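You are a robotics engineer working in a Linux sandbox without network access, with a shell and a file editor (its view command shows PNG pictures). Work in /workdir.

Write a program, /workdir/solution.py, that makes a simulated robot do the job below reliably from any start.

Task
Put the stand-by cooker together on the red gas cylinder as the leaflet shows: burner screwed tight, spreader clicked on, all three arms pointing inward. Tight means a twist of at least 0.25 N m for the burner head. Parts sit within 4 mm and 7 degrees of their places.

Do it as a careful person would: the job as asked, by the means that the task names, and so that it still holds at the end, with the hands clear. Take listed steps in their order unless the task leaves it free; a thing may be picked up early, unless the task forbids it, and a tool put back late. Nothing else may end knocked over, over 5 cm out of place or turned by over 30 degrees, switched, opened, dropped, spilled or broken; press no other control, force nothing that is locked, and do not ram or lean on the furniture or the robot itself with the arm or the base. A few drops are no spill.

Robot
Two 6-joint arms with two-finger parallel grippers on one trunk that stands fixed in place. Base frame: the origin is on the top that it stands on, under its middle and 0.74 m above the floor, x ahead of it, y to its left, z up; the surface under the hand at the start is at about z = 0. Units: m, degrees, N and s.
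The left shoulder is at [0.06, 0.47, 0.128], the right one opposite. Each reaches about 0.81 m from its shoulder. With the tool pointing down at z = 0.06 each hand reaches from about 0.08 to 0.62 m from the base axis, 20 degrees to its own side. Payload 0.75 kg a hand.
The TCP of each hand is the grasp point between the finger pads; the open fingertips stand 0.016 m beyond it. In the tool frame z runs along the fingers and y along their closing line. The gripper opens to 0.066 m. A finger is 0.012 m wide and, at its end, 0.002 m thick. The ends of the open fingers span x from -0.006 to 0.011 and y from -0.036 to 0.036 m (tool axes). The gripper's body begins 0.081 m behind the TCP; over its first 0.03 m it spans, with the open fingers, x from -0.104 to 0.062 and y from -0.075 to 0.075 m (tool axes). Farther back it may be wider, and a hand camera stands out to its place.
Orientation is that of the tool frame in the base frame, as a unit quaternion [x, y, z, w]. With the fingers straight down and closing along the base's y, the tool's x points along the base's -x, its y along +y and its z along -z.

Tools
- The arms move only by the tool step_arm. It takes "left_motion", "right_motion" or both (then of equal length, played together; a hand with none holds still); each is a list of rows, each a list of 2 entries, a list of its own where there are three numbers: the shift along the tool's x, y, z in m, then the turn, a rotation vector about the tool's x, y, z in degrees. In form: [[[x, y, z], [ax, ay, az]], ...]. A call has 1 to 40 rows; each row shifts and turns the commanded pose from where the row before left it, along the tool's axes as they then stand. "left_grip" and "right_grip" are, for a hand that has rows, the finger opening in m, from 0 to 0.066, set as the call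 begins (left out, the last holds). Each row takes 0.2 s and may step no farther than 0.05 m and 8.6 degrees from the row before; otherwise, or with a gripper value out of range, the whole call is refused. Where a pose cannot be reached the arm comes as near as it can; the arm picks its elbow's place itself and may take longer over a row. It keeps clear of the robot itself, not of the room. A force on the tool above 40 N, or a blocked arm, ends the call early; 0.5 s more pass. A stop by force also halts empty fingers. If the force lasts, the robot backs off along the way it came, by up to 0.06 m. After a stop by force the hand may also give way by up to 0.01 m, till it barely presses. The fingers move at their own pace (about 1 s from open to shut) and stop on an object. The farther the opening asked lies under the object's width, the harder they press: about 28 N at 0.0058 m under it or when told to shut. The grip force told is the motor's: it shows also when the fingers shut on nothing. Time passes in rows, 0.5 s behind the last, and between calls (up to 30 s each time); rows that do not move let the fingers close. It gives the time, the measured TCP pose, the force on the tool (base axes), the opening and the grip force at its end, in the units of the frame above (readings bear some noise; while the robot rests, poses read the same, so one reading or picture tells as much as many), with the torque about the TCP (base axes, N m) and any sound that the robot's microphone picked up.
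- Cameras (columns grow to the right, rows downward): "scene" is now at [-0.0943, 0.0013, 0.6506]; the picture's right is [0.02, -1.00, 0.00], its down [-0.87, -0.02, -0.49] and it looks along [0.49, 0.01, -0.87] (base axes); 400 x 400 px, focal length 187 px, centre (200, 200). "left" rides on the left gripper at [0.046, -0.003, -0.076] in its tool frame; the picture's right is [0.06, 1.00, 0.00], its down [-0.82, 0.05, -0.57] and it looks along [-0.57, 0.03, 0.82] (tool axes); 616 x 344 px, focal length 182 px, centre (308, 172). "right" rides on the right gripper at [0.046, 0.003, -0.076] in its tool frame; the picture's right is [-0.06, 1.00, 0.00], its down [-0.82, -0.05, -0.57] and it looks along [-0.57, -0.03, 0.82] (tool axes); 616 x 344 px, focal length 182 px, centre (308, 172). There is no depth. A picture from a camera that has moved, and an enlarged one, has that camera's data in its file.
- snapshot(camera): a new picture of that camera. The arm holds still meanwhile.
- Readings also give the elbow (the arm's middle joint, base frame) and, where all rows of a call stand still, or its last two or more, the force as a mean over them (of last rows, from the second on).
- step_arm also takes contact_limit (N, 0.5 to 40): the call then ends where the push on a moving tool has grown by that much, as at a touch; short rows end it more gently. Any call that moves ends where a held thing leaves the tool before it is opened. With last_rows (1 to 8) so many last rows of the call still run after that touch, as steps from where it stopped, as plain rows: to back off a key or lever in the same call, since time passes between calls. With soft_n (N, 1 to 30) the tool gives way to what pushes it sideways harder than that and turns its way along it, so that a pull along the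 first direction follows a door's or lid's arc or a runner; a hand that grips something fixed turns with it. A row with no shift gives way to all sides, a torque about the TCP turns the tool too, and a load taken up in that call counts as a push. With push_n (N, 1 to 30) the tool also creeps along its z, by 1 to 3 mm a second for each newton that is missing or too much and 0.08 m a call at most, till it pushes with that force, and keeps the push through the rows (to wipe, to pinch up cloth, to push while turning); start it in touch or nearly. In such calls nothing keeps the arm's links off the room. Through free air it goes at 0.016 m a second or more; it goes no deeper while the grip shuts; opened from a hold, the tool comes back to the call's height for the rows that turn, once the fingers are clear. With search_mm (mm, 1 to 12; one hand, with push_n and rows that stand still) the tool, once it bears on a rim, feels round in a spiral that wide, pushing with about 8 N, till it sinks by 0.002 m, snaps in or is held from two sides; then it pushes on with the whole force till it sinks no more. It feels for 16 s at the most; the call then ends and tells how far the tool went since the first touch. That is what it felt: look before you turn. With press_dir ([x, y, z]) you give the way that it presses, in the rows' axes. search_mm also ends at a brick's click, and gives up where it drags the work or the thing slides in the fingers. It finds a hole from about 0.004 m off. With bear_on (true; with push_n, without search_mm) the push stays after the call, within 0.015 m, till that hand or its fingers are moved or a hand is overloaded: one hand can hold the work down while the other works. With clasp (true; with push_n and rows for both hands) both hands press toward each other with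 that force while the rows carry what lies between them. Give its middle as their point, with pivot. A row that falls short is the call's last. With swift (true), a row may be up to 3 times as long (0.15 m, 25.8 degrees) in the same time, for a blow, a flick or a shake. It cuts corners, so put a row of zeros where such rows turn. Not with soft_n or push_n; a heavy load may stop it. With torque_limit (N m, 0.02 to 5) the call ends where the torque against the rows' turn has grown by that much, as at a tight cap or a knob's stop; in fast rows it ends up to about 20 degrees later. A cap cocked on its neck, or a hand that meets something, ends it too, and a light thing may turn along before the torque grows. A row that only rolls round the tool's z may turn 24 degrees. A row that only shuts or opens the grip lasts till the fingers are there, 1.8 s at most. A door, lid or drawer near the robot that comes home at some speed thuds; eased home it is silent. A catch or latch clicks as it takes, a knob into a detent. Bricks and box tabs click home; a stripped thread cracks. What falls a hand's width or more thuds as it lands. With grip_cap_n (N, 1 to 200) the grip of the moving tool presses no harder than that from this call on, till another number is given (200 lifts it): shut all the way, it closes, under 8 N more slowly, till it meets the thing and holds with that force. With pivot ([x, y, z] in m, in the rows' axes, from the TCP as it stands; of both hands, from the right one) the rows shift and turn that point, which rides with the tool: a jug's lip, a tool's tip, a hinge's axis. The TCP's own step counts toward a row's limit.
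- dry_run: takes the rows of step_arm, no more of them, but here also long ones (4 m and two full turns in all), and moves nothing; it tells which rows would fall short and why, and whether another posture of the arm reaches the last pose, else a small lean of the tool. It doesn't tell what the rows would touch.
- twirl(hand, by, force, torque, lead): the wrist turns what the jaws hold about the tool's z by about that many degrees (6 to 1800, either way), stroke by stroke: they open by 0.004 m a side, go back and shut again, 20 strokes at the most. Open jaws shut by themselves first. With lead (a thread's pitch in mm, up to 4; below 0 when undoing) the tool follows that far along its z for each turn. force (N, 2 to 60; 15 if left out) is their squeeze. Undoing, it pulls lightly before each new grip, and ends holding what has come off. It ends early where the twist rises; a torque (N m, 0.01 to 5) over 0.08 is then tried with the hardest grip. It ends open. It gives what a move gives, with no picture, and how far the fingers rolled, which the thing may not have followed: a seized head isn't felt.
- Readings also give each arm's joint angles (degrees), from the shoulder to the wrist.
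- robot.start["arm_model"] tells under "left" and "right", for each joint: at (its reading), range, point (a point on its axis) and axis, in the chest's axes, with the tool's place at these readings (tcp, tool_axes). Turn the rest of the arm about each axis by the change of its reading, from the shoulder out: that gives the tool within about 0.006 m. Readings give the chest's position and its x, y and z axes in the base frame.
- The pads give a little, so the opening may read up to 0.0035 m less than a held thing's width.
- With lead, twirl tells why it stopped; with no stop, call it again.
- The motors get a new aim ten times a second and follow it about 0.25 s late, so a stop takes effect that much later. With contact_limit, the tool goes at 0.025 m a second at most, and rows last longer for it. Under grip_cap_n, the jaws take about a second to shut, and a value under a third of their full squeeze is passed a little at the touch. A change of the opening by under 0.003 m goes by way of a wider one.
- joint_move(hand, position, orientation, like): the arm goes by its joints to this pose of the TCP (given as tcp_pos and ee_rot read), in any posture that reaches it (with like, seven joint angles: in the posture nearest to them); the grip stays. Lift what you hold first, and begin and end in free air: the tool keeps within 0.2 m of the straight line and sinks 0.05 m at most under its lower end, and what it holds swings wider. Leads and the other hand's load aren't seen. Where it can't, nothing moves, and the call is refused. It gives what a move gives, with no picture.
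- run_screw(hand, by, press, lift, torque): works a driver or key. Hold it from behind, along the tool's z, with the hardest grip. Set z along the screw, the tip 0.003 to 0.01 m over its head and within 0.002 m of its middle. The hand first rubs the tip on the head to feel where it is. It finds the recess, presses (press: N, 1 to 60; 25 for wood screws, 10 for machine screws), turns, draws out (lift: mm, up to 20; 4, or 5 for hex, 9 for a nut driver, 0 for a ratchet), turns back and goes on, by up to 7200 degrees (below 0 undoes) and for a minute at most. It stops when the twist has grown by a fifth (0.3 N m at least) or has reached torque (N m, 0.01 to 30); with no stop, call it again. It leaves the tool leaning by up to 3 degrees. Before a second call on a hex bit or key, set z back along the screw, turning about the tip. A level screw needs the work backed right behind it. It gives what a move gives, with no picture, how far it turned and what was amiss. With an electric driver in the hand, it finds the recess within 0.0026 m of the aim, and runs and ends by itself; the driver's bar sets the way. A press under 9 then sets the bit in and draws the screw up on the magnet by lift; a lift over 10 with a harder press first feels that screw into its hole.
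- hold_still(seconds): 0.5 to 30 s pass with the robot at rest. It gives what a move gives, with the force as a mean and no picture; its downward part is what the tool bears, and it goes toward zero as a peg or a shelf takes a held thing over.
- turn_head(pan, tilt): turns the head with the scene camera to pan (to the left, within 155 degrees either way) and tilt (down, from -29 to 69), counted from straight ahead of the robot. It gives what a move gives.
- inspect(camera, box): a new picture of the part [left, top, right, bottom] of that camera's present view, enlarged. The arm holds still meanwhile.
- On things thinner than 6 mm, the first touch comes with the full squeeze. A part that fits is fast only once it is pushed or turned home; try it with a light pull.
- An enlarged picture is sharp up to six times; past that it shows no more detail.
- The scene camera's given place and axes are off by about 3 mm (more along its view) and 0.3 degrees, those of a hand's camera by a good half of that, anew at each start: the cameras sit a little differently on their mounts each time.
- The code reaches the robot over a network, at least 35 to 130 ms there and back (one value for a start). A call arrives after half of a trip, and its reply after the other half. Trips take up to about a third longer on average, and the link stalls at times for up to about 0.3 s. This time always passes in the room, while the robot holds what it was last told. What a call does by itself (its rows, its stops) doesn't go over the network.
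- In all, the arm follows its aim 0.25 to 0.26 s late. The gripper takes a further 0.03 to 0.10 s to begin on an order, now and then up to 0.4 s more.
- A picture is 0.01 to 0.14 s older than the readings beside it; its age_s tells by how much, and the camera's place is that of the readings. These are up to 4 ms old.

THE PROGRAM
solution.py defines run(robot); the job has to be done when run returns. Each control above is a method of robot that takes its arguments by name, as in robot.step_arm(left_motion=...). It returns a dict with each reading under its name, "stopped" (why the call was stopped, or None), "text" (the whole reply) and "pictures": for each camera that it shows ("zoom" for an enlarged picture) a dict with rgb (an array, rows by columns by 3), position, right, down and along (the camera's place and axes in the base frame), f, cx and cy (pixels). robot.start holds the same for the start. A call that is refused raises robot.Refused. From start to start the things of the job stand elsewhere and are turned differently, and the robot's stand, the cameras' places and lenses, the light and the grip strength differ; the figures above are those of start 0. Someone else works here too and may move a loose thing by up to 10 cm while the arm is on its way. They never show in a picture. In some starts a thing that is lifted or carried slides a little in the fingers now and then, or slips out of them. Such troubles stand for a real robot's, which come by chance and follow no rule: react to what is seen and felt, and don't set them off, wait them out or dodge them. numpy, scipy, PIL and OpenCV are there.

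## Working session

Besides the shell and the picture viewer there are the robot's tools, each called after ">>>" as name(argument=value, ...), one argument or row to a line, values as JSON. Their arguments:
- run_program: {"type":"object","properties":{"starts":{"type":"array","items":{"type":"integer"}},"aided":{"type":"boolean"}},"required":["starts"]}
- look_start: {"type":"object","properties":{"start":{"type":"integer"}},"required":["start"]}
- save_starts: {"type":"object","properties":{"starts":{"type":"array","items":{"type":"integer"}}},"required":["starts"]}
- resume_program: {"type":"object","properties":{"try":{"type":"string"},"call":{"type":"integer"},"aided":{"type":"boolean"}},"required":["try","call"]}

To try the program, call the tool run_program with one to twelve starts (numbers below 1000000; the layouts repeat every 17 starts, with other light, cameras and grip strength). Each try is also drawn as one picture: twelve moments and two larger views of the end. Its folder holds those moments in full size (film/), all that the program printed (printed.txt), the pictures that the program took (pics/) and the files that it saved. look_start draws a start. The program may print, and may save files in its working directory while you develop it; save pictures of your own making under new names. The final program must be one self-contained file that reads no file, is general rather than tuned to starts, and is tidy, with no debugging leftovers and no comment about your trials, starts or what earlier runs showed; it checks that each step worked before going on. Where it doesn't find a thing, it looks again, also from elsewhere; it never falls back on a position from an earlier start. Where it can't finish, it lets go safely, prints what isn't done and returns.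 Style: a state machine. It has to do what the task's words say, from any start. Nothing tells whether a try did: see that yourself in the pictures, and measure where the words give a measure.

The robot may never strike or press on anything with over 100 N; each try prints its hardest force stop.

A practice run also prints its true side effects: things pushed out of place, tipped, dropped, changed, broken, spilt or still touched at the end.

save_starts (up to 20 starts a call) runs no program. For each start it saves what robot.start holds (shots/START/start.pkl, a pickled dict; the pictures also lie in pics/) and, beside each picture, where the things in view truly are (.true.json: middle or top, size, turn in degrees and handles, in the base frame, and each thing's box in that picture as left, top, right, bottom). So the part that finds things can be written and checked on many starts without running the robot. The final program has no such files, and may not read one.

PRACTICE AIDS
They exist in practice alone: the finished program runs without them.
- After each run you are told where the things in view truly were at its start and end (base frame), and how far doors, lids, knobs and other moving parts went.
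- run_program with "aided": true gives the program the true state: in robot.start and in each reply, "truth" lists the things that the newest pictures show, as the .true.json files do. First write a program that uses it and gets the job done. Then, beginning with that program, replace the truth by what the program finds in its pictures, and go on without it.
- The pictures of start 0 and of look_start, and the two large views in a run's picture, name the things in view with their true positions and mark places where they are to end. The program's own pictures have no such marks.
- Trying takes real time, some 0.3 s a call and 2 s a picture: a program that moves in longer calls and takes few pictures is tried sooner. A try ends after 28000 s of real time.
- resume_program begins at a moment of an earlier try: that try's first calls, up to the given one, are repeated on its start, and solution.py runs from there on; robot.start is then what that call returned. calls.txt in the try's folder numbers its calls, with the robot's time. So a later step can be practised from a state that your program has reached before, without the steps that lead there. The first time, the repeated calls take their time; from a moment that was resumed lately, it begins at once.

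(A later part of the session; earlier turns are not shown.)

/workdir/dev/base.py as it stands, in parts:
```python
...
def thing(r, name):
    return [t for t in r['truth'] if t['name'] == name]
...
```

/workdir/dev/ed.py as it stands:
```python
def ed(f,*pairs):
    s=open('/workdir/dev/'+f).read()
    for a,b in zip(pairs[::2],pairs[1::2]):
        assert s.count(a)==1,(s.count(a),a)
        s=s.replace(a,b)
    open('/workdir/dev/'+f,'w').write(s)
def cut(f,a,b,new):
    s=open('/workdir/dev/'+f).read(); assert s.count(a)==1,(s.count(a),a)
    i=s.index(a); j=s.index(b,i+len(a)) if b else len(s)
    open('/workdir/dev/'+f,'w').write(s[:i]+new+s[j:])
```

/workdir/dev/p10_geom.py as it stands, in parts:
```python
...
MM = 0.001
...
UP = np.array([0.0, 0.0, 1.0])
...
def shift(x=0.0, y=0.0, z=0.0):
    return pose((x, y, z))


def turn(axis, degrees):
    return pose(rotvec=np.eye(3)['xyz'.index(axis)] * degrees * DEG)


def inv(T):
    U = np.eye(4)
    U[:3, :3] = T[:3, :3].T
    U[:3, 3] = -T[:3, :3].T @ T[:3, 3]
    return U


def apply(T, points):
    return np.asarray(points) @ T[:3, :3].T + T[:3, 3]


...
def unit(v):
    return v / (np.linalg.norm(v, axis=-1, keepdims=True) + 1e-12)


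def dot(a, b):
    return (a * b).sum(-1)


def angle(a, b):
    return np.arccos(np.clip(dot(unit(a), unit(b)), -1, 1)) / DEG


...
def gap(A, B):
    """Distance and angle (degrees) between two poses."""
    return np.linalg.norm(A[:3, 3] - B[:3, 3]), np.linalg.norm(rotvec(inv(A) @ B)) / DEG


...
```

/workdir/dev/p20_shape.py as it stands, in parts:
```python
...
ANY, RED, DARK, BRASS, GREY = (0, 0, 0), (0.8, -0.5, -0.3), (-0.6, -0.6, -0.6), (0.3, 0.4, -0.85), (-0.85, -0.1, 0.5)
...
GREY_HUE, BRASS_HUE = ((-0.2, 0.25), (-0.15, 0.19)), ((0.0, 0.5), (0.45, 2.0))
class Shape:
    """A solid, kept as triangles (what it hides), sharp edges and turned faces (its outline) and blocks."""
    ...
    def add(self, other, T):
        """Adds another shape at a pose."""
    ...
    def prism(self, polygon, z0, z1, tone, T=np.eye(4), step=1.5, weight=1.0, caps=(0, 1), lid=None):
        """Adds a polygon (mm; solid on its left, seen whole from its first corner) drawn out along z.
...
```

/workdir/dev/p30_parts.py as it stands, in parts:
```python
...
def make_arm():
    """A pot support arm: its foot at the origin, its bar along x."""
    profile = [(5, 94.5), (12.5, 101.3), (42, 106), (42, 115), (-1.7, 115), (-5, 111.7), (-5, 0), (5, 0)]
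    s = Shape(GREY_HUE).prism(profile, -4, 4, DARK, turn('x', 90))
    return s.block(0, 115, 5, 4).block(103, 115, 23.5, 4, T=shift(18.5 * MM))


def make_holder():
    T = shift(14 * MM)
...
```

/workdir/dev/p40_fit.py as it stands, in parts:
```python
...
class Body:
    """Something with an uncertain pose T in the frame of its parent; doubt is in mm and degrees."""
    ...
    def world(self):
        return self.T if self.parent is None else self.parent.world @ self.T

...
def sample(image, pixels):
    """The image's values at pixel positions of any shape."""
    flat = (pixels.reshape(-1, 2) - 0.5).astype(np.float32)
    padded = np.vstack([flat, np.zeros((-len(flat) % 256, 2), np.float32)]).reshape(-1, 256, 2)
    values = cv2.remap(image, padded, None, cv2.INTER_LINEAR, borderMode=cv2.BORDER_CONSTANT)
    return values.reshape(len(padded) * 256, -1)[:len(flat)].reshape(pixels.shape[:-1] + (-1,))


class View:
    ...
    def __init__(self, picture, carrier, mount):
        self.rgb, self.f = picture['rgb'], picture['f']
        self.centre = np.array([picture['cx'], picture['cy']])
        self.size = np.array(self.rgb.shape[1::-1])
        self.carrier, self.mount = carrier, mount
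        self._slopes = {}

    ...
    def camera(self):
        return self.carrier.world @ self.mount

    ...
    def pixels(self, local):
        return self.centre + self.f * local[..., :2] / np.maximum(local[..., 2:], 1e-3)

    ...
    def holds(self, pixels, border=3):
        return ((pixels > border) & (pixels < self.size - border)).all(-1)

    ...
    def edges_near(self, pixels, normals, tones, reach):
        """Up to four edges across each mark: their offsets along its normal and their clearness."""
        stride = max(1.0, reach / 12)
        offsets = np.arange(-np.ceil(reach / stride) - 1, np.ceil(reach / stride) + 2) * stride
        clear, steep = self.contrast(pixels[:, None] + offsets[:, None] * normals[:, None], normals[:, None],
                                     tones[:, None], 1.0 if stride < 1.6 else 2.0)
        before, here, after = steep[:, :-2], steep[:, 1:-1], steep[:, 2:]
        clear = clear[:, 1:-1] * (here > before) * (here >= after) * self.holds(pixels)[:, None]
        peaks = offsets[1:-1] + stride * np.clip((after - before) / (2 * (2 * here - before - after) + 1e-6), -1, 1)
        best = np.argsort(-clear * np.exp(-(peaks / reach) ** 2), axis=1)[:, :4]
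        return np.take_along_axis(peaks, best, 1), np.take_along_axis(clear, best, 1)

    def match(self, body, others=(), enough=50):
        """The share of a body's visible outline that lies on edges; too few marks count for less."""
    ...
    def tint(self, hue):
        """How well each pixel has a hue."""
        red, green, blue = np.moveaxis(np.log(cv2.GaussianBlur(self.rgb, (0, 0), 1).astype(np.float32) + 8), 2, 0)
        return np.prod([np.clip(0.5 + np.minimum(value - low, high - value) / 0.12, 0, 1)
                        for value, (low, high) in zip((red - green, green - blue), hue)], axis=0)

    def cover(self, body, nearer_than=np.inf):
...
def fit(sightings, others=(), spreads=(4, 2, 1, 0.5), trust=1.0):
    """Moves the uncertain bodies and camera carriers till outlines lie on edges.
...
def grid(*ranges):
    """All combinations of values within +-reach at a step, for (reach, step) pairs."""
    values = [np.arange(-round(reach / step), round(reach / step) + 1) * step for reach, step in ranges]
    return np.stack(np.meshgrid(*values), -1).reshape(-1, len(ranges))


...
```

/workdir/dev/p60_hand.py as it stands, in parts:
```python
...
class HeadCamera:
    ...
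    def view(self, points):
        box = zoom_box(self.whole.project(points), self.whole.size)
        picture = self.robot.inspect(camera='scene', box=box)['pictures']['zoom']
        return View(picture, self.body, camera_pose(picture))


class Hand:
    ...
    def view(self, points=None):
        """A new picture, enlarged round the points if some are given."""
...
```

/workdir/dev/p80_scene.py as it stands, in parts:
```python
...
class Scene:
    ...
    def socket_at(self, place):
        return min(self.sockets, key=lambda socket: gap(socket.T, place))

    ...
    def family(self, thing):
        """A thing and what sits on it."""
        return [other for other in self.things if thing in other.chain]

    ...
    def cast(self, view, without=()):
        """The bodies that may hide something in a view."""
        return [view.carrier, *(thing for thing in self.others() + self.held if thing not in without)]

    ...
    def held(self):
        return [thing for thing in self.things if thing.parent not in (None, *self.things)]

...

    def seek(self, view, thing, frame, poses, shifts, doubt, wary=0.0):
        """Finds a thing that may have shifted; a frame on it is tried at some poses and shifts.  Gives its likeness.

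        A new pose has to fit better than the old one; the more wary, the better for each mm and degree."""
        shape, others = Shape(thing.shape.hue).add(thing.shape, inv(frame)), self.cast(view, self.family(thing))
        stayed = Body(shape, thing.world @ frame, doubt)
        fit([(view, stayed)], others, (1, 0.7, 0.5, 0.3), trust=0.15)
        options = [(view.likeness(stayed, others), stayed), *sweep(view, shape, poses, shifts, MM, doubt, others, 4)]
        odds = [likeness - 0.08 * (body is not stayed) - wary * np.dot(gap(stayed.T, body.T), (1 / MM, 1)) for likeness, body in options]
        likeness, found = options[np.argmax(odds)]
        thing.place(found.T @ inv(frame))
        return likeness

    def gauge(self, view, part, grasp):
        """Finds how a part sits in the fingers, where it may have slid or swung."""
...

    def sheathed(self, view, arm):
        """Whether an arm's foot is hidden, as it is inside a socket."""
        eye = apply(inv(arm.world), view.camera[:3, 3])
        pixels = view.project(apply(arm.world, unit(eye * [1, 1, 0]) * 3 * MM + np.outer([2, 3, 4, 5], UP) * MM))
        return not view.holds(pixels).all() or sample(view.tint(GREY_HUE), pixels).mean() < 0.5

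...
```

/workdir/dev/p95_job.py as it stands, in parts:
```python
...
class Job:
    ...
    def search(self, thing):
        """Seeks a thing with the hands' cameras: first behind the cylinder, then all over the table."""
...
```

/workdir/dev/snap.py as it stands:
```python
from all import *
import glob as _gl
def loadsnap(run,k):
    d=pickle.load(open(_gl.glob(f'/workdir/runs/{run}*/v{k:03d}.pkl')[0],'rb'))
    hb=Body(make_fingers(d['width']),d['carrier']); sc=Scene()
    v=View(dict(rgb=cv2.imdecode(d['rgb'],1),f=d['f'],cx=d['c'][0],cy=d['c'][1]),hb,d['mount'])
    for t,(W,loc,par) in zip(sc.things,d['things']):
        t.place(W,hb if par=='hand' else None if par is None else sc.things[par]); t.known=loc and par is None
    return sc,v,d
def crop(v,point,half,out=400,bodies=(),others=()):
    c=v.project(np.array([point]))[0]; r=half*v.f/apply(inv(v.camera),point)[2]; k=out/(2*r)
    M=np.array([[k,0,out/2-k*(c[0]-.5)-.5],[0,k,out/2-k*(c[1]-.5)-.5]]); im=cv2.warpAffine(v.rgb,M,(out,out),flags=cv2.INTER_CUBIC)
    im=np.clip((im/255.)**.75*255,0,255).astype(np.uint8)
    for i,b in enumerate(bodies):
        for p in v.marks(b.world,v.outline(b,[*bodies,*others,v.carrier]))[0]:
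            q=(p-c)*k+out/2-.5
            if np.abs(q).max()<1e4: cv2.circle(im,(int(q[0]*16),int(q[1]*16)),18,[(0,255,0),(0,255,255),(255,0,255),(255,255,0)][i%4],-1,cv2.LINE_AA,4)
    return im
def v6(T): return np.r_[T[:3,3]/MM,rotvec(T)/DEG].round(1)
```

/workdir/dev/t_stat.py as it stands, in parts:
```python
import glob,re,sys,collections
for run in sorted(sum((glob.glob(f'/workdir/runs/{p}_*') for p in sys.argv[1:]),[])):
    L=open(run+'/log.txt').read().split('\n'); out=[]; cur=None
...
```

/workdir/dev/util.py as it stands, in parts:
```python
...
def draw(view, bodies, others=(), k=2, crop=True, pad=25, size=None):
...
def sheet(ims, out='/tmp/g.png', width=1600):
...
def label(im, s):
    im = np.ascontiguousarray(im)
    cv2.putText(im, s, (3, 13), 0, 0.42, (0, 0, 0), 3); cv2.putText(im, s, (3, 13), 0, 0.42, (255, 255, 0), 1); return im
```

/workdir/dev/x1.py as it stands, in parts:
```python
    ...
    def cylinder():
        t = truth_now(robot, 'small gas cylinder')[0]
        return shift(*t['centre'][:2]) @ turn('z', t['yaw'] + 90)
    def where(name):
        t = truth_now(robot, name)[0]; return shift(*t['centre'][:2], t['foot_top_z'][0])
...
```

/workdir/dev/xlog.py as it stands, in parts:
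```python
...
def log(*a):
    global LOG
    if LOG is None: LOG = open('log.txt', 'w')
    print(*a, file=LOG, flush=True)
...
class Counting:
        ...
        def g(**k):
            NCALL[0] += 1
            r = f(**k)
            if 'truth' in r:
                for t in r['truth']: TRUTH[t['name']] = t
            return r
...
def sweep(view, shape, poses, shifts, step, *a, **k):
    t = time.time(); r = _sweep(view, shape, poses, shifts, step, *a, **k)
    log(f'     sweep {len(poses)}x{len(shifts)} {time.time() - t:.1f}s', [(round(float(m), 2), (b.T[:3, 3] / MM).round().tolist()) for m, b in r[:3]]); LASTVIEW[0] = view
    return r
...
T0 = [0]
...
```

```bash
cd /workdir/dev; cat > t_mate.py <<'E'
import glob,re,sys
def mates(run):
    L=open(glob.glob(f'/workdir/runs/{run}')[0]+'/log.txt').read().split('\n'); out=[]; cur=None; tag=None
    for l in L:
        if l.startswith('== mate'):
            m=re.search(r'(left|right) (.*) grasp\[(.*?)\]',l); g=[float(x) for x in m[3].split()]
            kind={'wind shield':'sh','burner head':'he','flame spreader':'sp'}.get(m[2]) or ('F' if abs(g[3])<1 else 'E')
            cur=dict(kind=m[1][0]+kind,g=g,ev=[]); out.append(cur)
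        elif l.startswith('== lower') and cur: cur['ev'].append(('lower',0,None))
        elif l.startswith('=='): cur=None
        elif cur and l.startswith('  refine'): tag=int(l.split()[-1][1:])
        elif cur and 'LOOK' in l: cur['ev'].append(('look',tag,[float(x) for x in re.search(r'\[(.*?)\]',l)[1].split()]))
        elif cur and l.startswith('  gauge'): cur['ev'].append(('gauge',int(l.split()[-1][1:]),None))
    return out
if __name__=='__main__':
  for run in sys.argv[1:]:
    for m in mates(run):
        if m['kind'][1] in 'EF' and sum(e[0]=='gauge' for e in m['ev'])>=3:
            print(run,m['kind'],m['g'][2:])
            print('   ',' '.join('\n    ' if k=='gauge' else 'LOWER' if k=='lower' else f'{t}({v[0]},{v[1]},{v[2]-158:.1f})' for k,t,v in m['ev']))
E
python3 t_mate.py 032_start222 035_start256 035_start270 032_start235 031_start225 031_start226 035_start264 035_start271 032_start234
```

```text
032_start222 rF [72.0, 0.0, 140.0, 0.0]
    109(-1.7,0.7,6.2) 110(-0.6,0.7,2.7) 111(0.0,0.2,2.9) 112(0.8,0.4,-2.0) 
     114(-1.2,0.3,7.1) 115(-0.2,0.7,3.8) 116(-0.1,0.1,2.4) 117(1.9,-0.4,-1.3) 
     119(0.8,-2.8,7.9) 120(0.9,-0.3,3.4) 121(1.4,-0.3,-1.8) 
     123(-0.3,-1.0,9.0) 124(-1.3,-0.2,1.8) 125(-0.6,0.5,-0.5) 
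     127(-1.3,-1.5,6.8) 128(-0.9,1.3,1.1) 129(-0.1,0.5,-0.3) 130(0.7,0.7,3.4) 131(-0.3,1.1,2.1) 132(0.3,0.2,-1.9) 
     134(-2.3,1.4,8.6) 135(-0.7,-1.2,0.7) 136(-0.6,-1.2,2.3) 137(-0.2,-1.0,2.0) 138(0.5,-1.1,0.7) 
     140(1.2,-1.1,9.8) 141(0.8,1.5,1.8) 142(1.3,1.4,1.7) 143(2.1,1.9,1.7) 
     145(-0.7,0.6,6.9) 146(-1.6,-1.0,1.4) 147(-1.0,-0.3,-2.1) 
     149(-0.6,-1.6,5.5) 150(1.7,-1.1,1.6) 151(1.3,-0.4,-1.5) 
     153(-1.5,-0.2,7.1) 154(-1.3,1.5,1.3) 155(-0.8,0.4,-2.3) LOWER 156(-0.5,0.4,-11.0) 157(-0.8,0.0,-19.6)
035_start256 rE [71.6, -97.5, 97.5, 45.5]
    109(-0.7,-0.9,6.1) 110(-0.9,-1.2,1.4) 111(-1.1,-0.2,2.5) 112(-1.5,-0.2,2.5) 113(-0.2,0.1,3.5) 114(-0.4,1.0,0.4) 
     116(-2.2,-0.7,6.7) 117(-0.8,-0.1,2.4) 118(-1.5,0.6,3.5) 119(-0.8,0.1,3.5) 120(-0.0,-0.9,2.3) 121(-0.9,0.2,-0.6) 
     123(-1.5,1.5,8.9) 124(0.3,-0.3,2.7) 125(0.4,-0.4,3.9) 126(0.6,-1.2,0.9) 127(1.2,-0.0,2.7) 128(0.8,1.2,-0.4) 
     130(-1.6,-0.4,3.7) 131(-0.2,-0.3,2.2) 132(-0.9,-0.4,1.6) 133(-0.4,-0.1,-2.6) LOWER 134(0.5,-0.6,-10.6) 135(0.4,-0.8,-20.0)
035_start270 rE [71.3, 102.8, 102.8, -39.5]
    114(0.1,2.9,3.6) 115(0.9,0.1,3.7) 116(0.5,-0.4,3.4) 117(-0.2,0.3,3.4) 118(-1.3,-2.3,3.3) 
     120(-1.4,0.2,4.8) 121(-0.5,1.5,1.5) 122(0.0,-0.3,1.8) 123(-0.6,-1.9,1.3) 
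     125(0.3,0.4,6.4) 126(0.5,0.6,2.5) 127(-0.7,-1.1,4.4) 128(0.8,0.7,2.6) 129(0.7,0.8,4.1) 130(-0.5,0.3,-0.2) 
     132(-0.3,0.2,9.5) 133(-0.9,0.6,2.7) 134(-2.3,-0.6,0.5) 
     136(0.6,-0.8,7.7) 137(0.8,1.0,3.1) 138(0.3,1.2,3.4) 139(-0.2,0.6,-4.2) LOWER 140(-0.2,0.1,-12.8) 141(-0.3,-0.2,-18.7) 142(-0.2,-0.2,-23.0)
032_start235 rE [71.6, 97.5, 97.5, -45.5]
    83(-0.7,0.6,11.2) 84(0.1,-1.4,4.8) 85(-0.1,0.3,3.5) 86(-1.9,-0.2,1.6) 
     88(-0.0,-0.3,9.0) 89(0.4,0.2,1.8) 90(-0.3,-1.5,1.4) 
     92(0.7,-1.0,8.0) 93(0.7,-0.7,3.7) 94(0.1,1.6,1.3) 95(1.2,0.4,1.8) 96(0.6,-1.1,2.0) 
     98(0.3,-1.2,7.5) 99(-1.0,-0.6,2.0) 100(-0.7,0.2,3.2) 101(-3.5,-1.3,1.9) 
     103(0.3,-0.6,7.6) 104(-0.5,1.0,4.2) 105(-0.6,0.9,4.9) 106(-0.2,1.3,3.4) 107(-0.1,1.5,-6.9) LOWER 108(-0.2,0.8,-13.2) 109(-0.1,0.4,-24.5)
031_start225 rE [71.3, 102.8, 102.8, -39.5]
    94(0.6,1.8,6.0) 95(0.5,-0.2,2.0) 96(0.8,-0.0,2.2) 97(0.8,1.6,3.0) 98(-0.4,-0.0,3.4) 99(-0.8,-1.2,1.7) 
     101(0.7,2.0,5.8) 102(0.2,0.5,2.5) 103(-1.4,0.2,0.3) 
     105(0.4,0.2,7.4) 106(1.3,-0.1,2.7) 107(0.6,-1.9,1.5) 
     109(2.0,-0.8,6.3) 110(-1.2,0.1,2.6) 111(-3.4,-1.6,1.5) 
     113(0.2,0.6,6.0) 114(0.4,1.0,3.2) 115(0.1,0.9,-4.9) LOWER 116(-0.3,-0.1,-13.5) 117(-0.3,0.1,-22.6)
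031_start226 rE [71.6, 97.5, 97.5, -45.5]
    157(-1.9,1.1,5.9) 158(-0.4,0.8,3.5) 159(-1.8,-1.5,8.7) 160(0.7,0.9,2.8) 161(-2.4,-1.2,4.7) 162(-2.5,-2.7,1.3) 
     164(-2.4,-0.9,3.9) 165(-0.0,0.9,1.4) 166(0.3,0.1,3.9) 167(-0.8,0.1,-0.2) 
     169(-0.9,3.2,9.0) 170(1.1,-0.0,1.6) 171(0.8,0.4,-0.2) 
     173(-0.5,0.3,5.7) 174(-2.0,-0.2,8.8) 175(-0.9,0.7,0.7) 176(-1.1,1.5,2.1) 177(-2.6,0.6,2.9) 178(-3.5,1.1,1.6) 
     180(-1.9,0.2,7.3) 181(-0.3,1.4,-1.4) 182(-1.8,1.2,5.1) 183(-1.0,1.3,0.7) 184(0.7,1.0,2.6) 185(0.1,1.1,-2.7) LOWER 186(-0.4,0.7,-11.0) 187(-0.3,0.8,-18.1) 188(-0.4,0.7,-25.5)
035_start264 lE [71.3, -102.8, 102.8, 39.5]
    105(0.0,-2.4,6.3) 106(-0.7,-0.3,1.3) 107(-0.5,0.1,3.5) 108(-0.6,-0.1,-1.0) 
     110(-0.1,0.7,8.0) 111(-0.1,-0.7,2.9) 112(-0.6,0.0,2.4) 113(2.0,-0.4,0.0) 
     115(1.2,0.5,7.3) 116(0.6,0.3,2.4) 117(1.9,-0.6,0.0) 
     119(-0.4,-0.3,6.1) 120(-1.3,-1.1,0.9) 121(-1.5,0.5,4.0) 122(-0.9,-0.1,2.7) 123(-0.2,-0.4,-3.1) LOWER 124(0.4,-0.3,-10.8) 125(0.4,-0.2,-18.6) 126(0.4,-0.1,-20.4)
035_start271 rE [67.0, -107.3, 107.3, 33.8]
    103(0.1,-0.8,3.9) 104(0.0,0.1,4.0) 105(-1.3,-0.6,-0.6) 
     107(-1.1,0.9,6.9) 108(0.4,-0.2,3.5) 109(-0.7,-0.7,-1.8) 
     111(-0.9,-0.1,6.3) 112(1.2,0.3,3.0) 113(-1.3,1.3,1.3) 
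     115(0.0,0.1,7.6) 116(-2.1,-2.1,1.5) 117(-1.2,-1.6,-0.5) 118(-0.9,-1.2,0.9) 119(-0.7,-0.9,0.1) 120(-0.6,-1.1,-2.7) LOWER 121(0.2,-1.5,-13.1) 122(0.1,-1.3,-18.6) 123(-0.2,-0.8,-22.3)
032_start234 rF [72.0, 0.0, 140.0, 0.0]
    72(-0.7,0.5,7.7) 73(0.0,-0.5,2.4) 74(0.1,-0.1,-1.0) 
     76(-0.4,-0.3,7.9) 77(-0.3,0.1,3.9) 78(1.0,0.7,1.1) 
     80(-2.0,-0.2,6.9) 81(2.0,-0.2,2.1) 82(0.1,2.0,2.5) 83(-0.7,-0.1,0.4) 84(0.8,0.8,3.4) 85(2.5,-0.6,1.1) 
     87(-0.4,1.9,7.5) 88(-2.5,0.1,1.6) 89(-1.6,0.6,2.0) 90(-0.8,0.1,0.1) 91(-1.6,0.4,1.3) 92(-0.6,0.4,-4.8) LOWER 93(-1.3,-0.4,-17.0) 94(-1.3,-0.4,-24.1)
```

```bash
cd /workdir/dev; cat > t_bias.py <<'E'
from snap import *
from t_mate import mates
import collections
R=collections.defaultdict(list)
for run in sorted(sum((glob.glob(f'/workdir/runs/{p}_*') for p in ('031','032','035')),[])):
    run=run.split('/')[-1]
    for m in mates(run):
        ev=m['ev']; ks=[e[0] for e in ev]
        if 'lower' not in ks or run in ('035_start257','035_start265'): continue
        i=ks.index('lower'); _,tag,foot=ev[i-1]
        sc,v,d=loadsnap(run,tag); part=sc.held[0]
        place=sc.cylinder.world@(sc.socket_at(inv(sc.cylinder.world)@part.world).T if part in sc.arms else np.eye(4))
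        f=apply(inv(place),part.world[:3,3]); ray=unit(f-apply(inv(place),v.camera[:3,3])); h=unit(ray*[1,1,0])
        stalls=[ev[k-1][2][2]-part.entry/MM for k in range(i) if ks[k]=='gauge']
        T=part.T@d['grasp']
        R[m['kind'][1:]].append((run[-7:],m['kind'],round(f@h/MM,1),round(f@np.cross(UP,h)/MM,1),round(angle(ray,-UP)),v6(T)[[0,2,4]].tolist(),np.round(stalls,1).tolist()))
for k,rows in R.items():
    a=np.array([r[2:5] for r in rows]); print(k,len(rows),'along/across/angle mean',a.mean(0).round(2),'sd',a.std(0).round(2))
    if k in 'EF':
        for r in sorted(rows,key=lambda r:r[2]): print('  ',*r)
E
python3 t_bias.py
```

```text
sh 34 along/across/angle mean [-0.34 -0.   29.74] sd [0.57 0.69 3.05]
he 32 along/across/angle mean [ 0.37  0.05 34.16] sd [0.63 0.44 9.32]
F 51 along/across/angle mean [ 0.54  0.05 25.96] sd [0.76 0.32 7.01]
   tart234 lF -1.3 -0.5 18 [-0.0, -0.8, 2.0] []
   tart222 rF -0.9 0.4 44 [-3.7, 2.3, 3.3] [-2.0, -1.3, -1.8, -0.5, -1.9, 0.7, 1.7, -2.1, -1.5]
   tart253 rF -0.8 0.5 24 [-0.0, -1.1, 1.8] [-1.6]
   tart234 rF -0.6 0.4 42 [-2.3, 1.0, 3.2] [-1.0, 1.1, 1.1]
   tart233 rF -0.3 0.6 24 [-0.8, -0.8, 1.1] []
   tart229 rF -0.2 -0.2 17 [-0.8, 0.4, 1.5] []
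   tart253 rF -0.2 -0.6 25 [-0.8, 2.8, 3.4] []
   tart262 rF -0.2 0.4 26 [-1.7, -0.2, 0.5] []
   tart237 rF -0.1 0.3 25 [-2.0, 0.3, 1.1] []
   tart266 rF -0.0 0.6 31 [-2.3, -0.2, 2.2] [-2.0]
   tart232 rF 0.1 -0.5 29 [-1.2, 1.1, 2.0] []
   tart232 rF 0.1 0.3 23 [-0.7, 0.8, 1.1] []
   tart235 rF 0.1 0.5 21 [-1.4, 1.4, 0.8] []
   tart228 rF 0.2 -0.1 24 [-2.0, 1.2, 1.2] []
   tart232 rF 0.2 0.2 30 [-1.6, 0.4, 2.6] [-0.4]
   tart248 lF 0.2 -0.1 21 [-1.7, -2.4, 1.1] [-1.8]
   tart262 rF 0.2 -0.2 25 [-0.4, -1.2, 1.3] []
   tart270 rF 0.2 -0.2 24 [-2.0, 1.6, 1.6] []
   tart228 rF 0.3 0.2 24 [-1.7, -1.2, 0.9] []
   tart232 lF 0.3 -0.3 19 [-1.6, -1.1, 1.1] []
   tart268 rF 0.3 -0.1 35 [-1.5, 0.3, 2.1] []
   tart225 rF 0.4 0.3 23 [-1.6, -0.6, 0.5] []
   tart234 rF 0.4 0.4 36 [-1.8, 0.7, 2.4] [1.2]
   tart222 lF 0.4 -0.2 20 [-1.1, -1.8, 1.2] []
   tart234 rF 0.4 0.3 40 [-2.8, 0.2, 2.2] []
   tart234 rF 0.4 0.2 41 [-2.5, 1.8, 2.7] []
   tart240 rF 0.5 -0.2 31 [-3.8, 0.2, 1.9] []
   tart256 lF 0.5 -0.3 19 [-2.6, -0.3, 1.4] []
   tart262 lF 0.5 0.3 19 [-2.4, -1.2, 1.3] []
   tart264 rF 0.5 0.1 27 [-2.2, -0.6, 1.1] []
   tart270 lF 0.6 0.2 18 [-0.9, 0.4, 1.6] []
   tart234 rF 0.7 0.3 36 [-2.4, 1.3, 2.7] []
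   tart224 rF 0.7 -0.1 24 [-3.0, 0.7, 1.8] []
   tart234 lF 0.8 -0.4 18 [-0.3, -0.6, 1.3] []
   tart259 rF 0.8 -0.4 19 [-3.0, -0.1, 1.6] []
   tart266 rF 0.8 0.1 33 [-3.4, 0.7, 2.3] [1.9]
   tart267 rF 0.8 -0.3 26 [-2.7, 0.4, 1.5] []
   tart270 rF 0.8 0.2 24 [-1.4, -1.2, 1.0] []
   tart233 rF 0.9 0.6 25 [-2.5, 0.7, 1.8] []
   tart228 lF 1.0 0.1 18 [-1.2, -1.1, 1.2] []
   tart268 rF 1.0 -0.2 35 [-2.1, 1.2, 2.5] []
   tart227 rF 1.2 -0.1 25 [-3.0, -0.8, 1.3] []
   tart230 rF 1.2 0.5 25 [-2.4, -1.9, 0.9] []
   tart271 rF 1.3 0.0 24 [-1.8, -0.2, 1.1] []
   tart226 rF 1.4 -0.2 32 [-4.0, 1.2, 2.2] [-1.3]
   tart253 lF 1.6 -0.2 18 [0.2, -1.1, 0.9] []
   tart256 rF 1.6 -0.3 35 [-1.0, 2.3, 2.4] [0.9]
   tart267 rF 1.8 0.4 26 [-2.2, 0.8, 1.4] []
   tart234 lF 2.3 -0.2 19 [-1.3, 0.0, 0.9] []
   tart268 lF 2.3 0.0 19 [-1.3, -0.8, 1.3] []
   tart266 lF 2.4 -0.2 18 [-1.5, 1.0, 1.1] []
E 48 along/across/angle mean [-0.4  -0.04 43.98] sd [0.53 0.33 3.82]
   tart235 rE -1.5 -0.1 46 [-1.1, -0.1, 1.8] [1.6, 1.4, 2.0, 1.9]
   tart240 lE -1.5 0.3 62 [-0.9, 0.6, 0.5] []
   tart226 rE -1.4 0.5 48 [-0.3, -1.7, 2.2] [0.2]
   tart226 rE -1.1 0.0 48 [-1.0, 0.8, 3.0] [1.3, -0.2, -0.2, 1.6]
   tart271 rE -1.1 0.6 42 [-1.0, 0.5, 3.9] [-0.6, -1.8, 1.3]
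   tart225 rE -0.9 0.1 43 [-2.5, 0.4, 1.7] [1.7, 0.3, 1.5, 1.5]
   tart226 lE -0.9 -0.0 46 [-2.0, 0.4, 0.1] []
   tart229 rE -0.9 0.6 43 [-1.5, -0.2, 1.9] [-1.3, 1.3]
   tart232 rE -0.9 0.4 41 [-0.1, 0.2, 1.2] [1.2]
   tart235 rE -0.9 -0.0 37 [-0.5, 0.4, 2.6] [-0.7]
   tart240 rE -0.9 0.4 44 [-2.0, -1.2, 2.2] [1.9]
   tart248 lE -0.9 0.4 45 [-0.9, -0.3, 1.9] []
   tart224 rE -0.8 0.1 45 [-0.5, 0.6, 1.7] []
   tart229 rE -0.7 -0.4 43 [0.4, -0.6, 1.3] []
   tart230 lE -0.7 -0.4 42 [-0.7, 1.8, 0.3] []
   tart237 rE -0.7 -0.2 41 [2.6, 7.1, 2.5] []
   tart227 rE -0.6 -0.3 44 [-1.7, -0.3, 2.0] [1.8]
   tart233 lE -0.6 -0.3 43 [-0.8, 1.5, 1.2] []
   tart264 rE -0.6 -0.3 43 [-1.6, -0.6, 1.0] []
   tart268 rE -0.6 -0.3 45 [0.9, -0.0, 1.7] []
   tart270 rE -0.6 -0.2 42 [2.5, 1.8, 2.1] [3.3, 1.3, -0.2, 0.5]
   tart222 rE -0.4 0.4 53 [-0.3, -0.1, -0.0] []
   tart264 lE -0.4 0.2 42 [1.1, 7.7, 2.6] [-1.0, 0.0, 0.0]
   tart266 rE -0.4 0.3 47 [-0.5, -0.2, 1.1] []
   tart267 lE -0.4 0.3 43 [-0.7, 1.2, 0.6] []
   tart259 rE -0.3 -0.3 43 [-0.6, -1.0, 1.2] []
   tart259 rE -0.3 -0.3 41 [-1.3, 1.5, 1.7] [0.1, -1.4]
   tart262 rE -0.3 -0.2 47 [0.4, -0.2, 1.1] []
   tart227 rE -0.2 -0.0 43 [-0.8, 1.5, 1.2] []
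   tart267 rE -0.2 -0.4 43 [-0.6, -0.1, 1.6] []
   tart225 rE -0.1 0.1 39 [-0.7, 1.2, 1.0] [0.9]
   tart232 lE -0.1 0.4 42 [-2.6, 0.5, 1.1] [-1.3, 1.3]
   tart234 lE -0.1 0.1 43 [-2.4, -0.1, 1.4] []
   tart256 rE -0.1 0.3 48 [-0.4, 1.1, 2.0] [0.4, -0.6, -0.4]
   tart228 rE 0.0 -0.4 48 [0.0, -0.9, 2.8] [-0.9, 0.1, -0.1]
   tart240 rE -0.0 -0.2 45 [0.3, 5.4, 4.9] []
   tart224 rE -0.0 -0.4 41 [-1.6, 0.2, 0.6] []
   tart256 lE 0.0 0.1 42 [1.5, 3.5, 2.0] []
   tart237 rE 0.1 0.5 39 [-0.4, 1.5, 0.2] []
   tart271 rE 0.1 -0.3 43 [-0.2, -1.0, 1.9] []
   tart228 rE 0.2 -0.5 48 [-0.1, -0.7, 1.1] []
   tart230 rE 0.2 -0.3 42 [-1.2, -0.2, -0.6] [0.4]
   tart264 rE 0.2 -0.3 43 [-0.4, -0.1, 0.9] []
   tart233 rE 0.3 -0.3 43 [-1.1, 1.3, 2.5] [1.5]
   tart230 rE 0.3 -0.3 42 [0.1, -0.8, -0.0] [-0.2]
   tart232 rE 0.3 -0.4 42 [-0.3, 0.8, 0.9] []
   tart253 rE 0.6 -0.4 43 [-1.7, -1.4, 1.8] []
   tart248 lE 0.8 -0.4 43 [-1.0, 1.3, 2.3] [1.2]
```

```bash
cd /workdir/dev; cat > t_slide.py <<'E'
import os; os.environ['OMP_NUM_THREADS']=os.environ['OPENBLAS_NUM_THREADS']='1'
from snap import *
import re,sys,time
from multiprocessing import Pool
cv2.setNumThreads(1)
cases=[]
for run in sorted(sum((glob.glob(f'/workdir/runs/{p}_*') for p in ('032','035')),[])):
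    st=None;arm=False
    for l in open(run+'/log.txt'):
        if l.startswith('=='):
            st=l.split()[1]
            if st=='pick': arm='pot support' in l; n=0
        elif l.startswith('  gauge') and arm and st in('lift','carry'):
            n+=1
            if float(l.split()[1])>0.68: cases.append((run.split('/')[-1],int(l.split()[-1][1:]),st,n))
rng=np.random.default_rng(1)
C=[c for c in cases if c[2]=='carry']; Lf=[c for c in cases if c[2]=='lift']
sel=[C[i] for i in rng.permutation(len(C))[:36]]+[Lf[i] for i in rng.permutation(len(Lf))[:18]]
def one(a):
    (run,k,st,n),dz=a
    sc,v,d=loadsnap(run,k); part=sc.held[0]; W=part.world; g=d['grasp']
    part.place(shift(z=dz*MM)@W)
    like=sc.gauge(v,part,g)
    e=(part.world-W)[:3,3]/MM; ray=unit(W[:3,3]-v.camera[:3,3])
    return run[-7:],k,st,n,'F' if abs(g[1,1])>.9 else 'E',dz,round(like,2),round(e@ray,1),round(np.linalg.norm(e-(e@ray)*ray),1),round(gap(W,part.world)[1],1)
if __name__=='__main__':
    jobs=[(c,dz) for i,c in enumerate(sel) for dz in (0,(3,6,10,16,24)[i%5])]
    t=time.time(); R=Pool(2).map(one,jobs,1)
    for kind in 'FE':
        for moved in (0,1):
            r=[x for x in R if x[4]==kind and (x[5]>0)==moved]; good=[x for x in r if x[8]<1.5 and abs(x[7])<4]
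            a=np.array([x[6:] for x in good]); print(kind,'moved' if moved else 'still',len(good),'/',len(r),'like min',a[:,0].min(),'mean',a.mean(0).round(2),'sd',a.std(0).round(2))
            for x in r:
                if x not in good: print('    ',*x)
    for dz in (0,): print('265:',[one((('035_start265',k,'carry',4),0))[6:] for k in (90,97)], round(time.time()-t))
E
python3 t_slide.py
```

```text
F still 22 / 22 like min 0.69 mean [0.81 0.   0.17 0.17] sd [0.08 0.15 0.28 0.22]
F moved 14 / 22 like min 0.69 mean [ 0.83 -0.43  0.3   0.5 ] sd [0.09 1.44 0.3  0.48]
     tart232 70 carry 4 F 24 0.64 -22.0 9.6 0.7
     tart240 80 carry 4 F 16 0.61 -13.3 8.9 0.1
     tart253 126 carry 4 F 24 0.54 -21.3 11.0 0.5
     tart232 68 lift 3 F 10 0.85 6.8 8.2 3.8
     tart268 80 lift 1 F 16 0.78 1.9 2.9 0.6
     tart253 63 lift 2 F 24 0.65 -21.9 9.8 0.3
     tart237 85 lift 2 F 10 0.88 -1.1 2.6 1.6
     tart234 68 lift 2 F 16 0.85 1.4 2.4 0.4
E still 32 / 32 like min 0.69 mean [ 0.83 -0.02  0.12  0.15] sd [0.07 0.24 0.17 0.15]
E moved 30 / 32 like min 0.7 mean [ 0.83 -0.24  0.16  0.72] sd [0.07 0.67 0.21 0.63]
     tart240 134 carry 4 E 10 0.77 1.6 2.8 0.4
     tart230 118 lift 1 E 24 0.76 2.8 4.0 1.1
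265: [(np.float64(0.55), np.float64(-0.5), np.float64(0.5), np.float64(0.5)), (np.float64(0.53), np.float64(-0.4), np.float64(0.5), np.float64(0.7))] 77
```

```bash
cd /workdir/dev; mkdir -p old/r035; cp p[0-9]*_*.py old/r035/; python3 - <<'E'
from ed import *
ed('p30_parts.py',"""    s = Shape(GREY_HUE).prism(profile, -4, 4, DARK, turn('x', 90))
""","""    s = Shape(GREY_HUE).prism(profile, -4, 4, DARK, turn('x', 90))
    heights, across = s.edges[:, 2], np.abs(s.edges[:, 4]) > 0.9
    ends = (heights < 0.1 * MM) | across & (heights > 0.11)
    s.edges = np.repeat(s.edges, np.where(ends, 4, 1), 0)  # the short ends alone tell how far it has slid
""")
E
python3 t_slide.py
python3 - <<'E'
from ed import *
ed('p40_fit.py',"""        clear = clear[:, 1:-1] * (here > before) * (here >= after) * self.holds(pixels)[:, None]
""","""        clear = clear[:, 1:-1] * (here > before) * (here >= after) * self.holds(pixels)[:, None]
        dark = (tones == DARK).all(1)
        if dark.any():  # a dark part's edge has grey on its inner side, which a shadow's edge has not
            within = pixels[dark, None] + (offsets[1:-1, None] - 2 - stride) * normals[dark, None]
            clear[dark] *= 0.15 + 0.85 * sample(self.tint(GREY_HUE), within)[..., 0]
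""",
"""        red, green, blue = np.moveaxis(np.log(cv2.GaussianBlur(self.rgb, (0, 0), 1).astype(np.float32) + 8), 2, 0)
        return np.prod([np.clip(0.5 + np.minimum(value - low, high - value) / 0.12, 0, 1)
                        for value, (low, high) in zip((red - green, green - blue), hue)], axis=0)
""","""        if hue not in self._tints:
            red, green, blue = np.moveaxis(np.log(cv2.GaussianBlur(self.rgb, (0, 0), 1).astype(np.float32) + 8), 2, 0)
            self._tints[hue] = np.prod([np.clip(0.5 + np.minimum(value - low, high - value) / 0.12, 0, 1)
                                        for value, (low, high) in zip((red - green, green - blue), hue)], axis=0)
        return self._tints[hue]
""","self._slopes = {}","self._slopes, self._tints = {}, {}")
E
python3 t_slide.py
```

```text
F still 22 / 22 like min 0.67 mean [0.81 0.06 0.17 0.16] sd [0.09 0.13 0.2  0.12]
F moved 16 / 22 like min 0.65 mean [ 0.81 -0.62  0.33  0.98] sd [0.09 1.2  0.34 1.17]
     tart232 70 carry 4 F 24 0.58 -22.0 9.6 0.7
     tart253 126 carry 4 F 24 0.53 -21.3 10.9 0.5
     tart270 78 lift 2 F 3 0.89 1.1 1.5 0.4
     tart222 105 lift 2 F 6 0.88 1.8 2.7 0.4
     tart268 80 lift 1 F 16 0.82 1.0 1.5 0.4
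     tart253 63 lift 2 F 24 0.59 -21.9 9.8 0.3
E still 32 / 32 like min 0.69 mean [ 0.82 -0.05  0.14  0.16] sd [0.07 0.23 0.16 0.15]
E moved 31 / 32 like min 0.69 mean [ 0.83 -0.45  0.17  0.95] sd [0.07 0.82 0.23 0.63]
     tart230 118 lift 1 E 24 0.76 2.8 4.0 1.1
265: [(np.float64(0.67), np.float64(3.7), np.float64(12.0), np.float64(3.7)), (np.float64(0.66), np.float64(3.5), np.float64(10.7), np.float64(4.6))] 81
F still 22 / 22 like min 0.67 mean [0.8  0.07 0.16 0.15] sd [0.08 0.14 0.18 0.12]
F moved 17 / 22 like min 0.64 mean [ 0.8  -0.46  0.42  0.98] sd [0.09 1.24 0.43 1.11]
     tart232 70 carry 4 F 24 0.58 -22.0 9.6 0.7
     tart253 126 carry 4 F 24 0.52 -21.3 10.9 0.5
     tart270 78 lift 2 F 3 0.88 1.1 1.6 0.5
     tart268 80 lift 1 F 16 0.78 1.1 1.6 0.5
     tart253 63 lift 2 F 24 0.53 -21.9 9.8 0.2
E still 32 / 32 like min 0.65 mean [ 0.81 -0.05  0.14  0.16] sd [0.08 0.23 0.16 0.14]
E moved 31 / 32 like min 0.65 mean [ 0.81 -0.37  0.15  1.  ] sd [0.08 0.96 0.17 0.87]
     tart230 118 lift 1 E 24 0.74 3.1 4.2 1.3
265: [(np.float64(0.62), np.float64(5.9), np.float64(9.3), np.float64(3.1)), (np.float64(0.65), np.float64(3.0), np.float64(10.7), np.float64(5.7))] 88
```

```bash
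cd /workdir/dev; cat > t_s2.py <<'E'
from snap import *
ims=[]
for k in (90,97):
    sc,v,d=loadsnap('035_start265',k); part=sc.held[0]; W=part.world; g=d['grasp']; oth=sc.cast(v,[part])
    _,_,d0=loadsnap('035_start265',88); s0,_,_=loadsnap('035_start265',88); T0=s0.held[0].T
    tool=v.carrier.world@T0@g
    res=[]
    for a in range(-16,17,2):
        for dz in range(0,26):
            part.place(shift(z=-dz*MM)@tool@turn('y',a)@inv(g)); res.append((v.match(part,oth),a,dz))
    res.sort(reverse=True); print(k,[(round(float(m),2),a,dz) for m,a,dz in res[:10]], 'pure',[(round(float(m),2),a,dz) for m,a,dz in res if a==0][:3])
    for _,a,dz in (res[0],[r for r in res if r[1]==0][0]):
        part.place(shift(z=-dz*MM)@tool@turn('y',a)@inv(g)); ims.append(label(draw(v,[part],oth,size=(390,900),pad=35),f'{k} {a} {dz}'))
sheet(ims)
E
python3 t_s2.py
```

```text
90 [(0.69, 2, 11), (0.67, 4, 11), (0.67, 0, 11), (0.67, -2, 11), (0.66, 10, 10), (0.66, 6, 11), (0.65, -4, 11), (0.64, 2, 14), (0.64, 4, 14), (0.63, 0, 14)] pure [(0.67, 0, 11), (0.63, 0, 14), (0.6, 0, 15)]
97 [(0.66, 6, 10), (0.63, 2, 10), (0.63, 12, 9), (0.62, 8, 10), (0.62, 4, 10), (0.62, 8, 8), (0.61, 6, 11), (0.61, -2, 10), (0.61, 0, 10), (0.61, 8, 9)] pure [(0.61, 0, 10), (0.56, 0, 7), (0.55, 0, 11)]
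```

View /tmp/g.png

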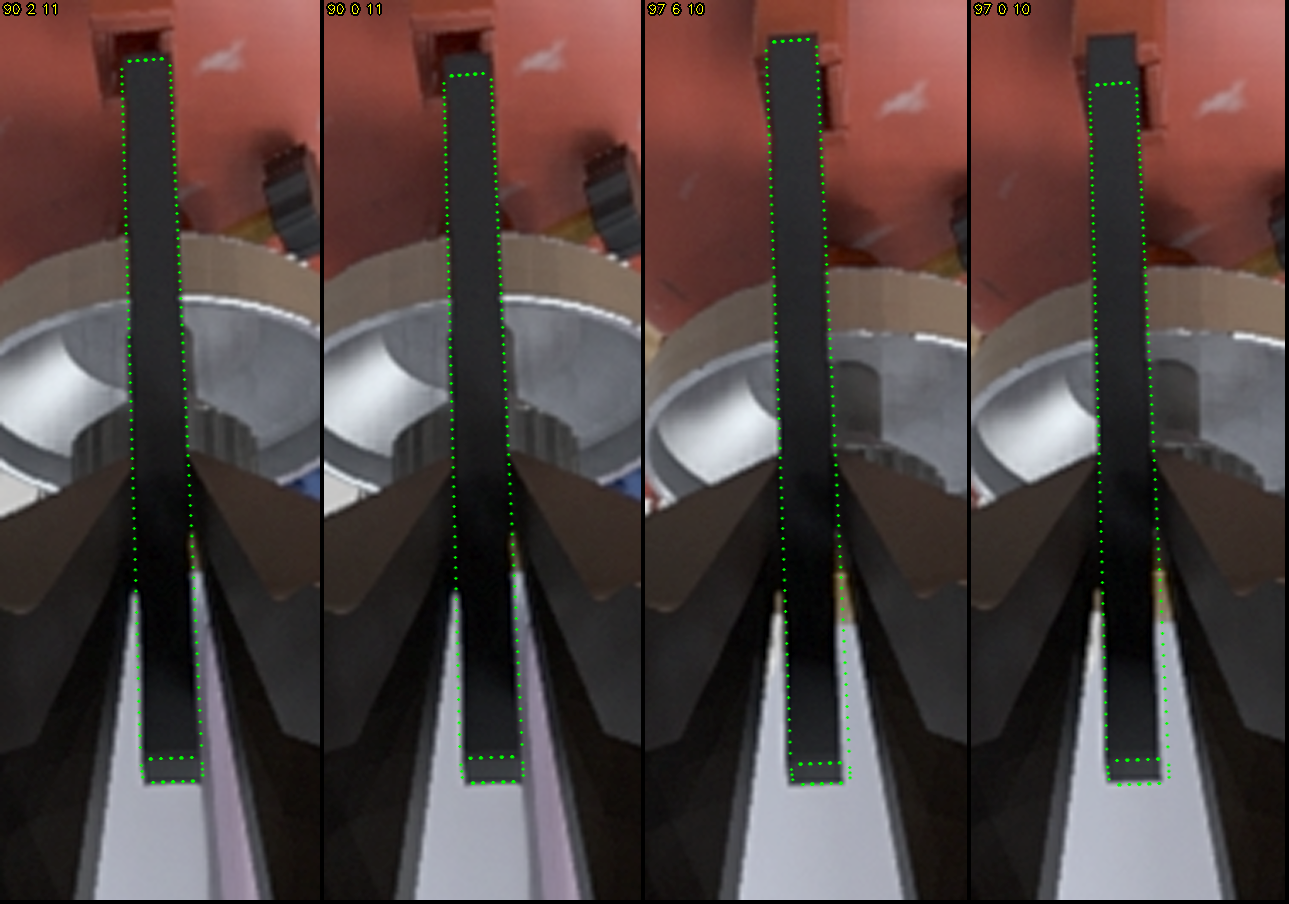

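```bash
cd /workdir/dev; python3 - <<'E'
from ed import *
cut('p80_scene.py','    def seek(self, view','    def sheathed(self','''    def seek(self, view, thing, frame, doubt, *searches):
        """Finds a thing that may have shifted, and gives its likeness.

        Each search (poses, shifts, wariness) tries a frame on the thing at some poses and shifts.
        A new pose has to fit better than the old one; the more wary, the better for each mm and degree."""
        shape, others = Shape(thing.shape.hue).add(thing.shape, inv(frame)), self.cast(view, self.family(thing))
        stayed = Body(shape, thing.world @ frame, doubt)
        fit([(view, stayed)], others, (1, 0.7, 0.5, 0.3), trust=0.15)
        options = [(view.likeness(stayed, others), 0.0, stayed)]
        for poses, shifts, wariness in searches:
            options += [(likeness, 0.08 + wariness * np.dot(gap(stayed.T, body.T), (1 / MM, 1)), body)
                        for likeness, body in sweep(view, shape, poses, shifts, MM, doubt, others, 4)]
        likeness, _, found = max(options, key=lambda option: option[0] - option[1])
        thing.place(found.T @ inv(frame))
        return likeness

    def gauge(self, view, part, grasp):
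        """Finds how a part sits in the fingers, where it may have swung, and slid down or, less likely, across."""
        tool = part.world @ grasp
        across = unit(np.cross(tool[:3, 1], UP))
        down = np.cross(tool[:3, 1], across)
        slides, shifts = ((grid((reach, MM), (part.slide / 2 + 0.004, MM)) + [0, part.slide / 2 - 0.004]) @ [across, down]
                          for reach in (0, 0.008))
        poses = [tool @ turn('y', a) for a in range(-24, 25, 2)]
        return self.seek(view, part, grasp, ((1.5, 0.4, 1.5), (0.7, 2, 0.7)), (poses, slides, 0.001), (poses, shifts, 0.005))

    def fathom(self, view, part, place):
        """Finds how deep a part sits in its place."""
        depth = (part.entry - part.seat) / 2
        middle = part.parent.world @ place @ shift(z=part.seat + depth)
        return self.seek(view, part, np.eye(4), (1, 1), ([middle], grid((0.002, MM), (0.002, MM), (depth + 0.002, MM)), 0))

    def hoisted(self, view, height):
        """Whether the holder has come up with an arm that was raised by some height."""
        holder, start = self.holder, self.holder.T
        shifts = grid((0.004, MM), (0.004, MM), (height / 2, MM))
        likeness = self.seek(view, holder, np.eye(4), (1.5, 1.5), ([shift(z=height / 2) @ start], shifts, 0))
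        rise = holder.T[2, 3] - start[2, 3]
        holder.place(start)
        return likeness > 0.5 and rise > 6 * MM

''')
ed('t_slide.py',"part.place(shift(z=dz*MM)@W)","part.place(shift(z=dz*MM)@W@g@turn('y',(0,3,-3,6)[k%4] if dz else 0)@inv(g))")
E
grep -n "def sheathed" p80_scene.py; python3 t_slide.py
```

```text
394:    def sheathed(self, view, arm):
F still 22 / 22 like min 0.67 mean [0.8  0.07 0.16 0.15] sd [0.08 0.14 0.18 0.12]
F moved 19 / 22 like min 0.65 mean [ 0.79 -0.48  0.25  0.76] sd [0.08 1.04 0.28 1.03]
     tart270 78 lift 2 F 3 0.82 0.6 1.5 1.1
     tart253 63 lift 2 F 24 0.65 -25.5 1.9 7.2
     tart234 68 lift 2 F 16 0.87 2.0 2.6 1.6
E still 32 / 32 like min 0.65 mean [ 0.81 -0.05  0.14  0.16] sd [0.08 0.23 0.16 0.14]
E moved 29 / 32 like min 0.69 mean [ 0.83 -0.03  0.18  0.55] sd [0.07 0.61 0.29 0.44]
     tart240 119 carry 5 E 3 0.71 6.9 0.0 3.7
     tart237 103 lift 1 E 3 0.69 -2.5 2.7 2.7
     tart230 119 lift 2 E 24 0.67 7.5 0.9 3.1
265: [(np.float64(0.64), np.float64(6.1), np.float64(9.3), np.float64(2.2)), (np.float64(0.65), np.float64(3.0), np.float64(10.7), np.float64(5.7))] 157
```

```bash
cd /workdir/dev; cat > t_s3.py <<'E'
from snap import *
import all as A
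ims=[]
_s=A.sweep
def sw(*a,**k):
    r=_s(*a,**k); print('   ',[(round(float(m),2),((b.T@inv(g)-W)[:3,3]/MM).round().tolist(),round(gap(b.T@inv(g),W)[1])) for m,b in r]); return r
A.sweep=sw
for run,k,dz in (('032_start253',63,24),('032_start240',119,3),('032_start230',119,24),('032_start234',68,16)):
    sc,v,d=loadsnap(run,k); part=sc.held[0]; W=part.world; g=d['grasp']; oth=sc.cast(v,[part])
    print(run,'true',round(v.likeness(part,oth),2)); ims.append(draw(v,[part],oth,size=(190,600),pad=25))
    part.place(shift(z=dz*MM)@W@g@turn('y',(0,3,-3,6)[k%4] if dz else 0)@inv(g))
    print(round(sc.gauge(v,part,g),2)); ims.append(draw(v,[part],oth,size=(190,600),pad=25))
sheet(ims)
E
python3 t_s3.py
```

```text
032_start253 true 0.69
    [(0.7, [-0.0, -1.0, -10.0], 1), (0.68, [0.0, 1.0, -0.0], 0), (0.67, [0.0, 3.0, -12.0], 2), (0.58, [0.0, 6.0, -3.0], 6)]
    [(0.74, [-0.0, 2.0, -11.0], 1), (0.69, [0.0, 1.0, -0.0], 0), (0.67, [-0.0, -3.0, 3.0], 4), (0.67, [0.0, 2.0, -12.0], 1)]
0.65
032_start240 true 0.66
    [(0.71, [1.0, 5.0, -5.0], 4), (0.67, [-0.0, -0.0, 0.0], 1), (0.66, [-0.0, -0.0, 0.0], 0), (0.66, [0.0, 0.0, -0.0], 1)]
    [(0.67, [-0.0, -1.0, 0.0], 1), (0.67, [0.0, 1.0, -1.0], 2), (0.66, [-0.0, -0.0, 0.0], 0), (0.66, [1.0, 4.0, -4.0], 2)]
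0.71
032_start230 true 0.64
    [(0.67, [-1.0, -4.0, -6.0], 3), (0.65, [0.0, 0.0, 0.0], 0), (0.61, [-0.0, -2.0, -0.0], 1), (0.5, [-2.0, -8.0, -14.0], 7)]
    [(0.65, [0.0, 2.0, 2.0], 5), (0.64, [-0.0, -0.0, -0.0], 1), (0.64, [-0.0, -0.0, -1.0], 2), (0.63, [-0.0, -1.0, 1.0], 1)]
0.67
032_start234 true 0.83
    [(0.87, [-0.0, 3.0, 0.0], 2), (0.86, [-0.0, 1.0, 0.0], 0), (0.8, [0.0, -2.0, -2.0], 3), (0.79, [-0.0, 3.0, -3.0], 1)]
    [(0.86, [-0.0, 1.0, 0.0], 0), (0.85, [-0.0, 3.0, 1.0], 0), (0.8, [-1.0, 5.0, 1.0], 0), (0.77, [-1.0, 11.0, 1.0], 5)]
0.87
```

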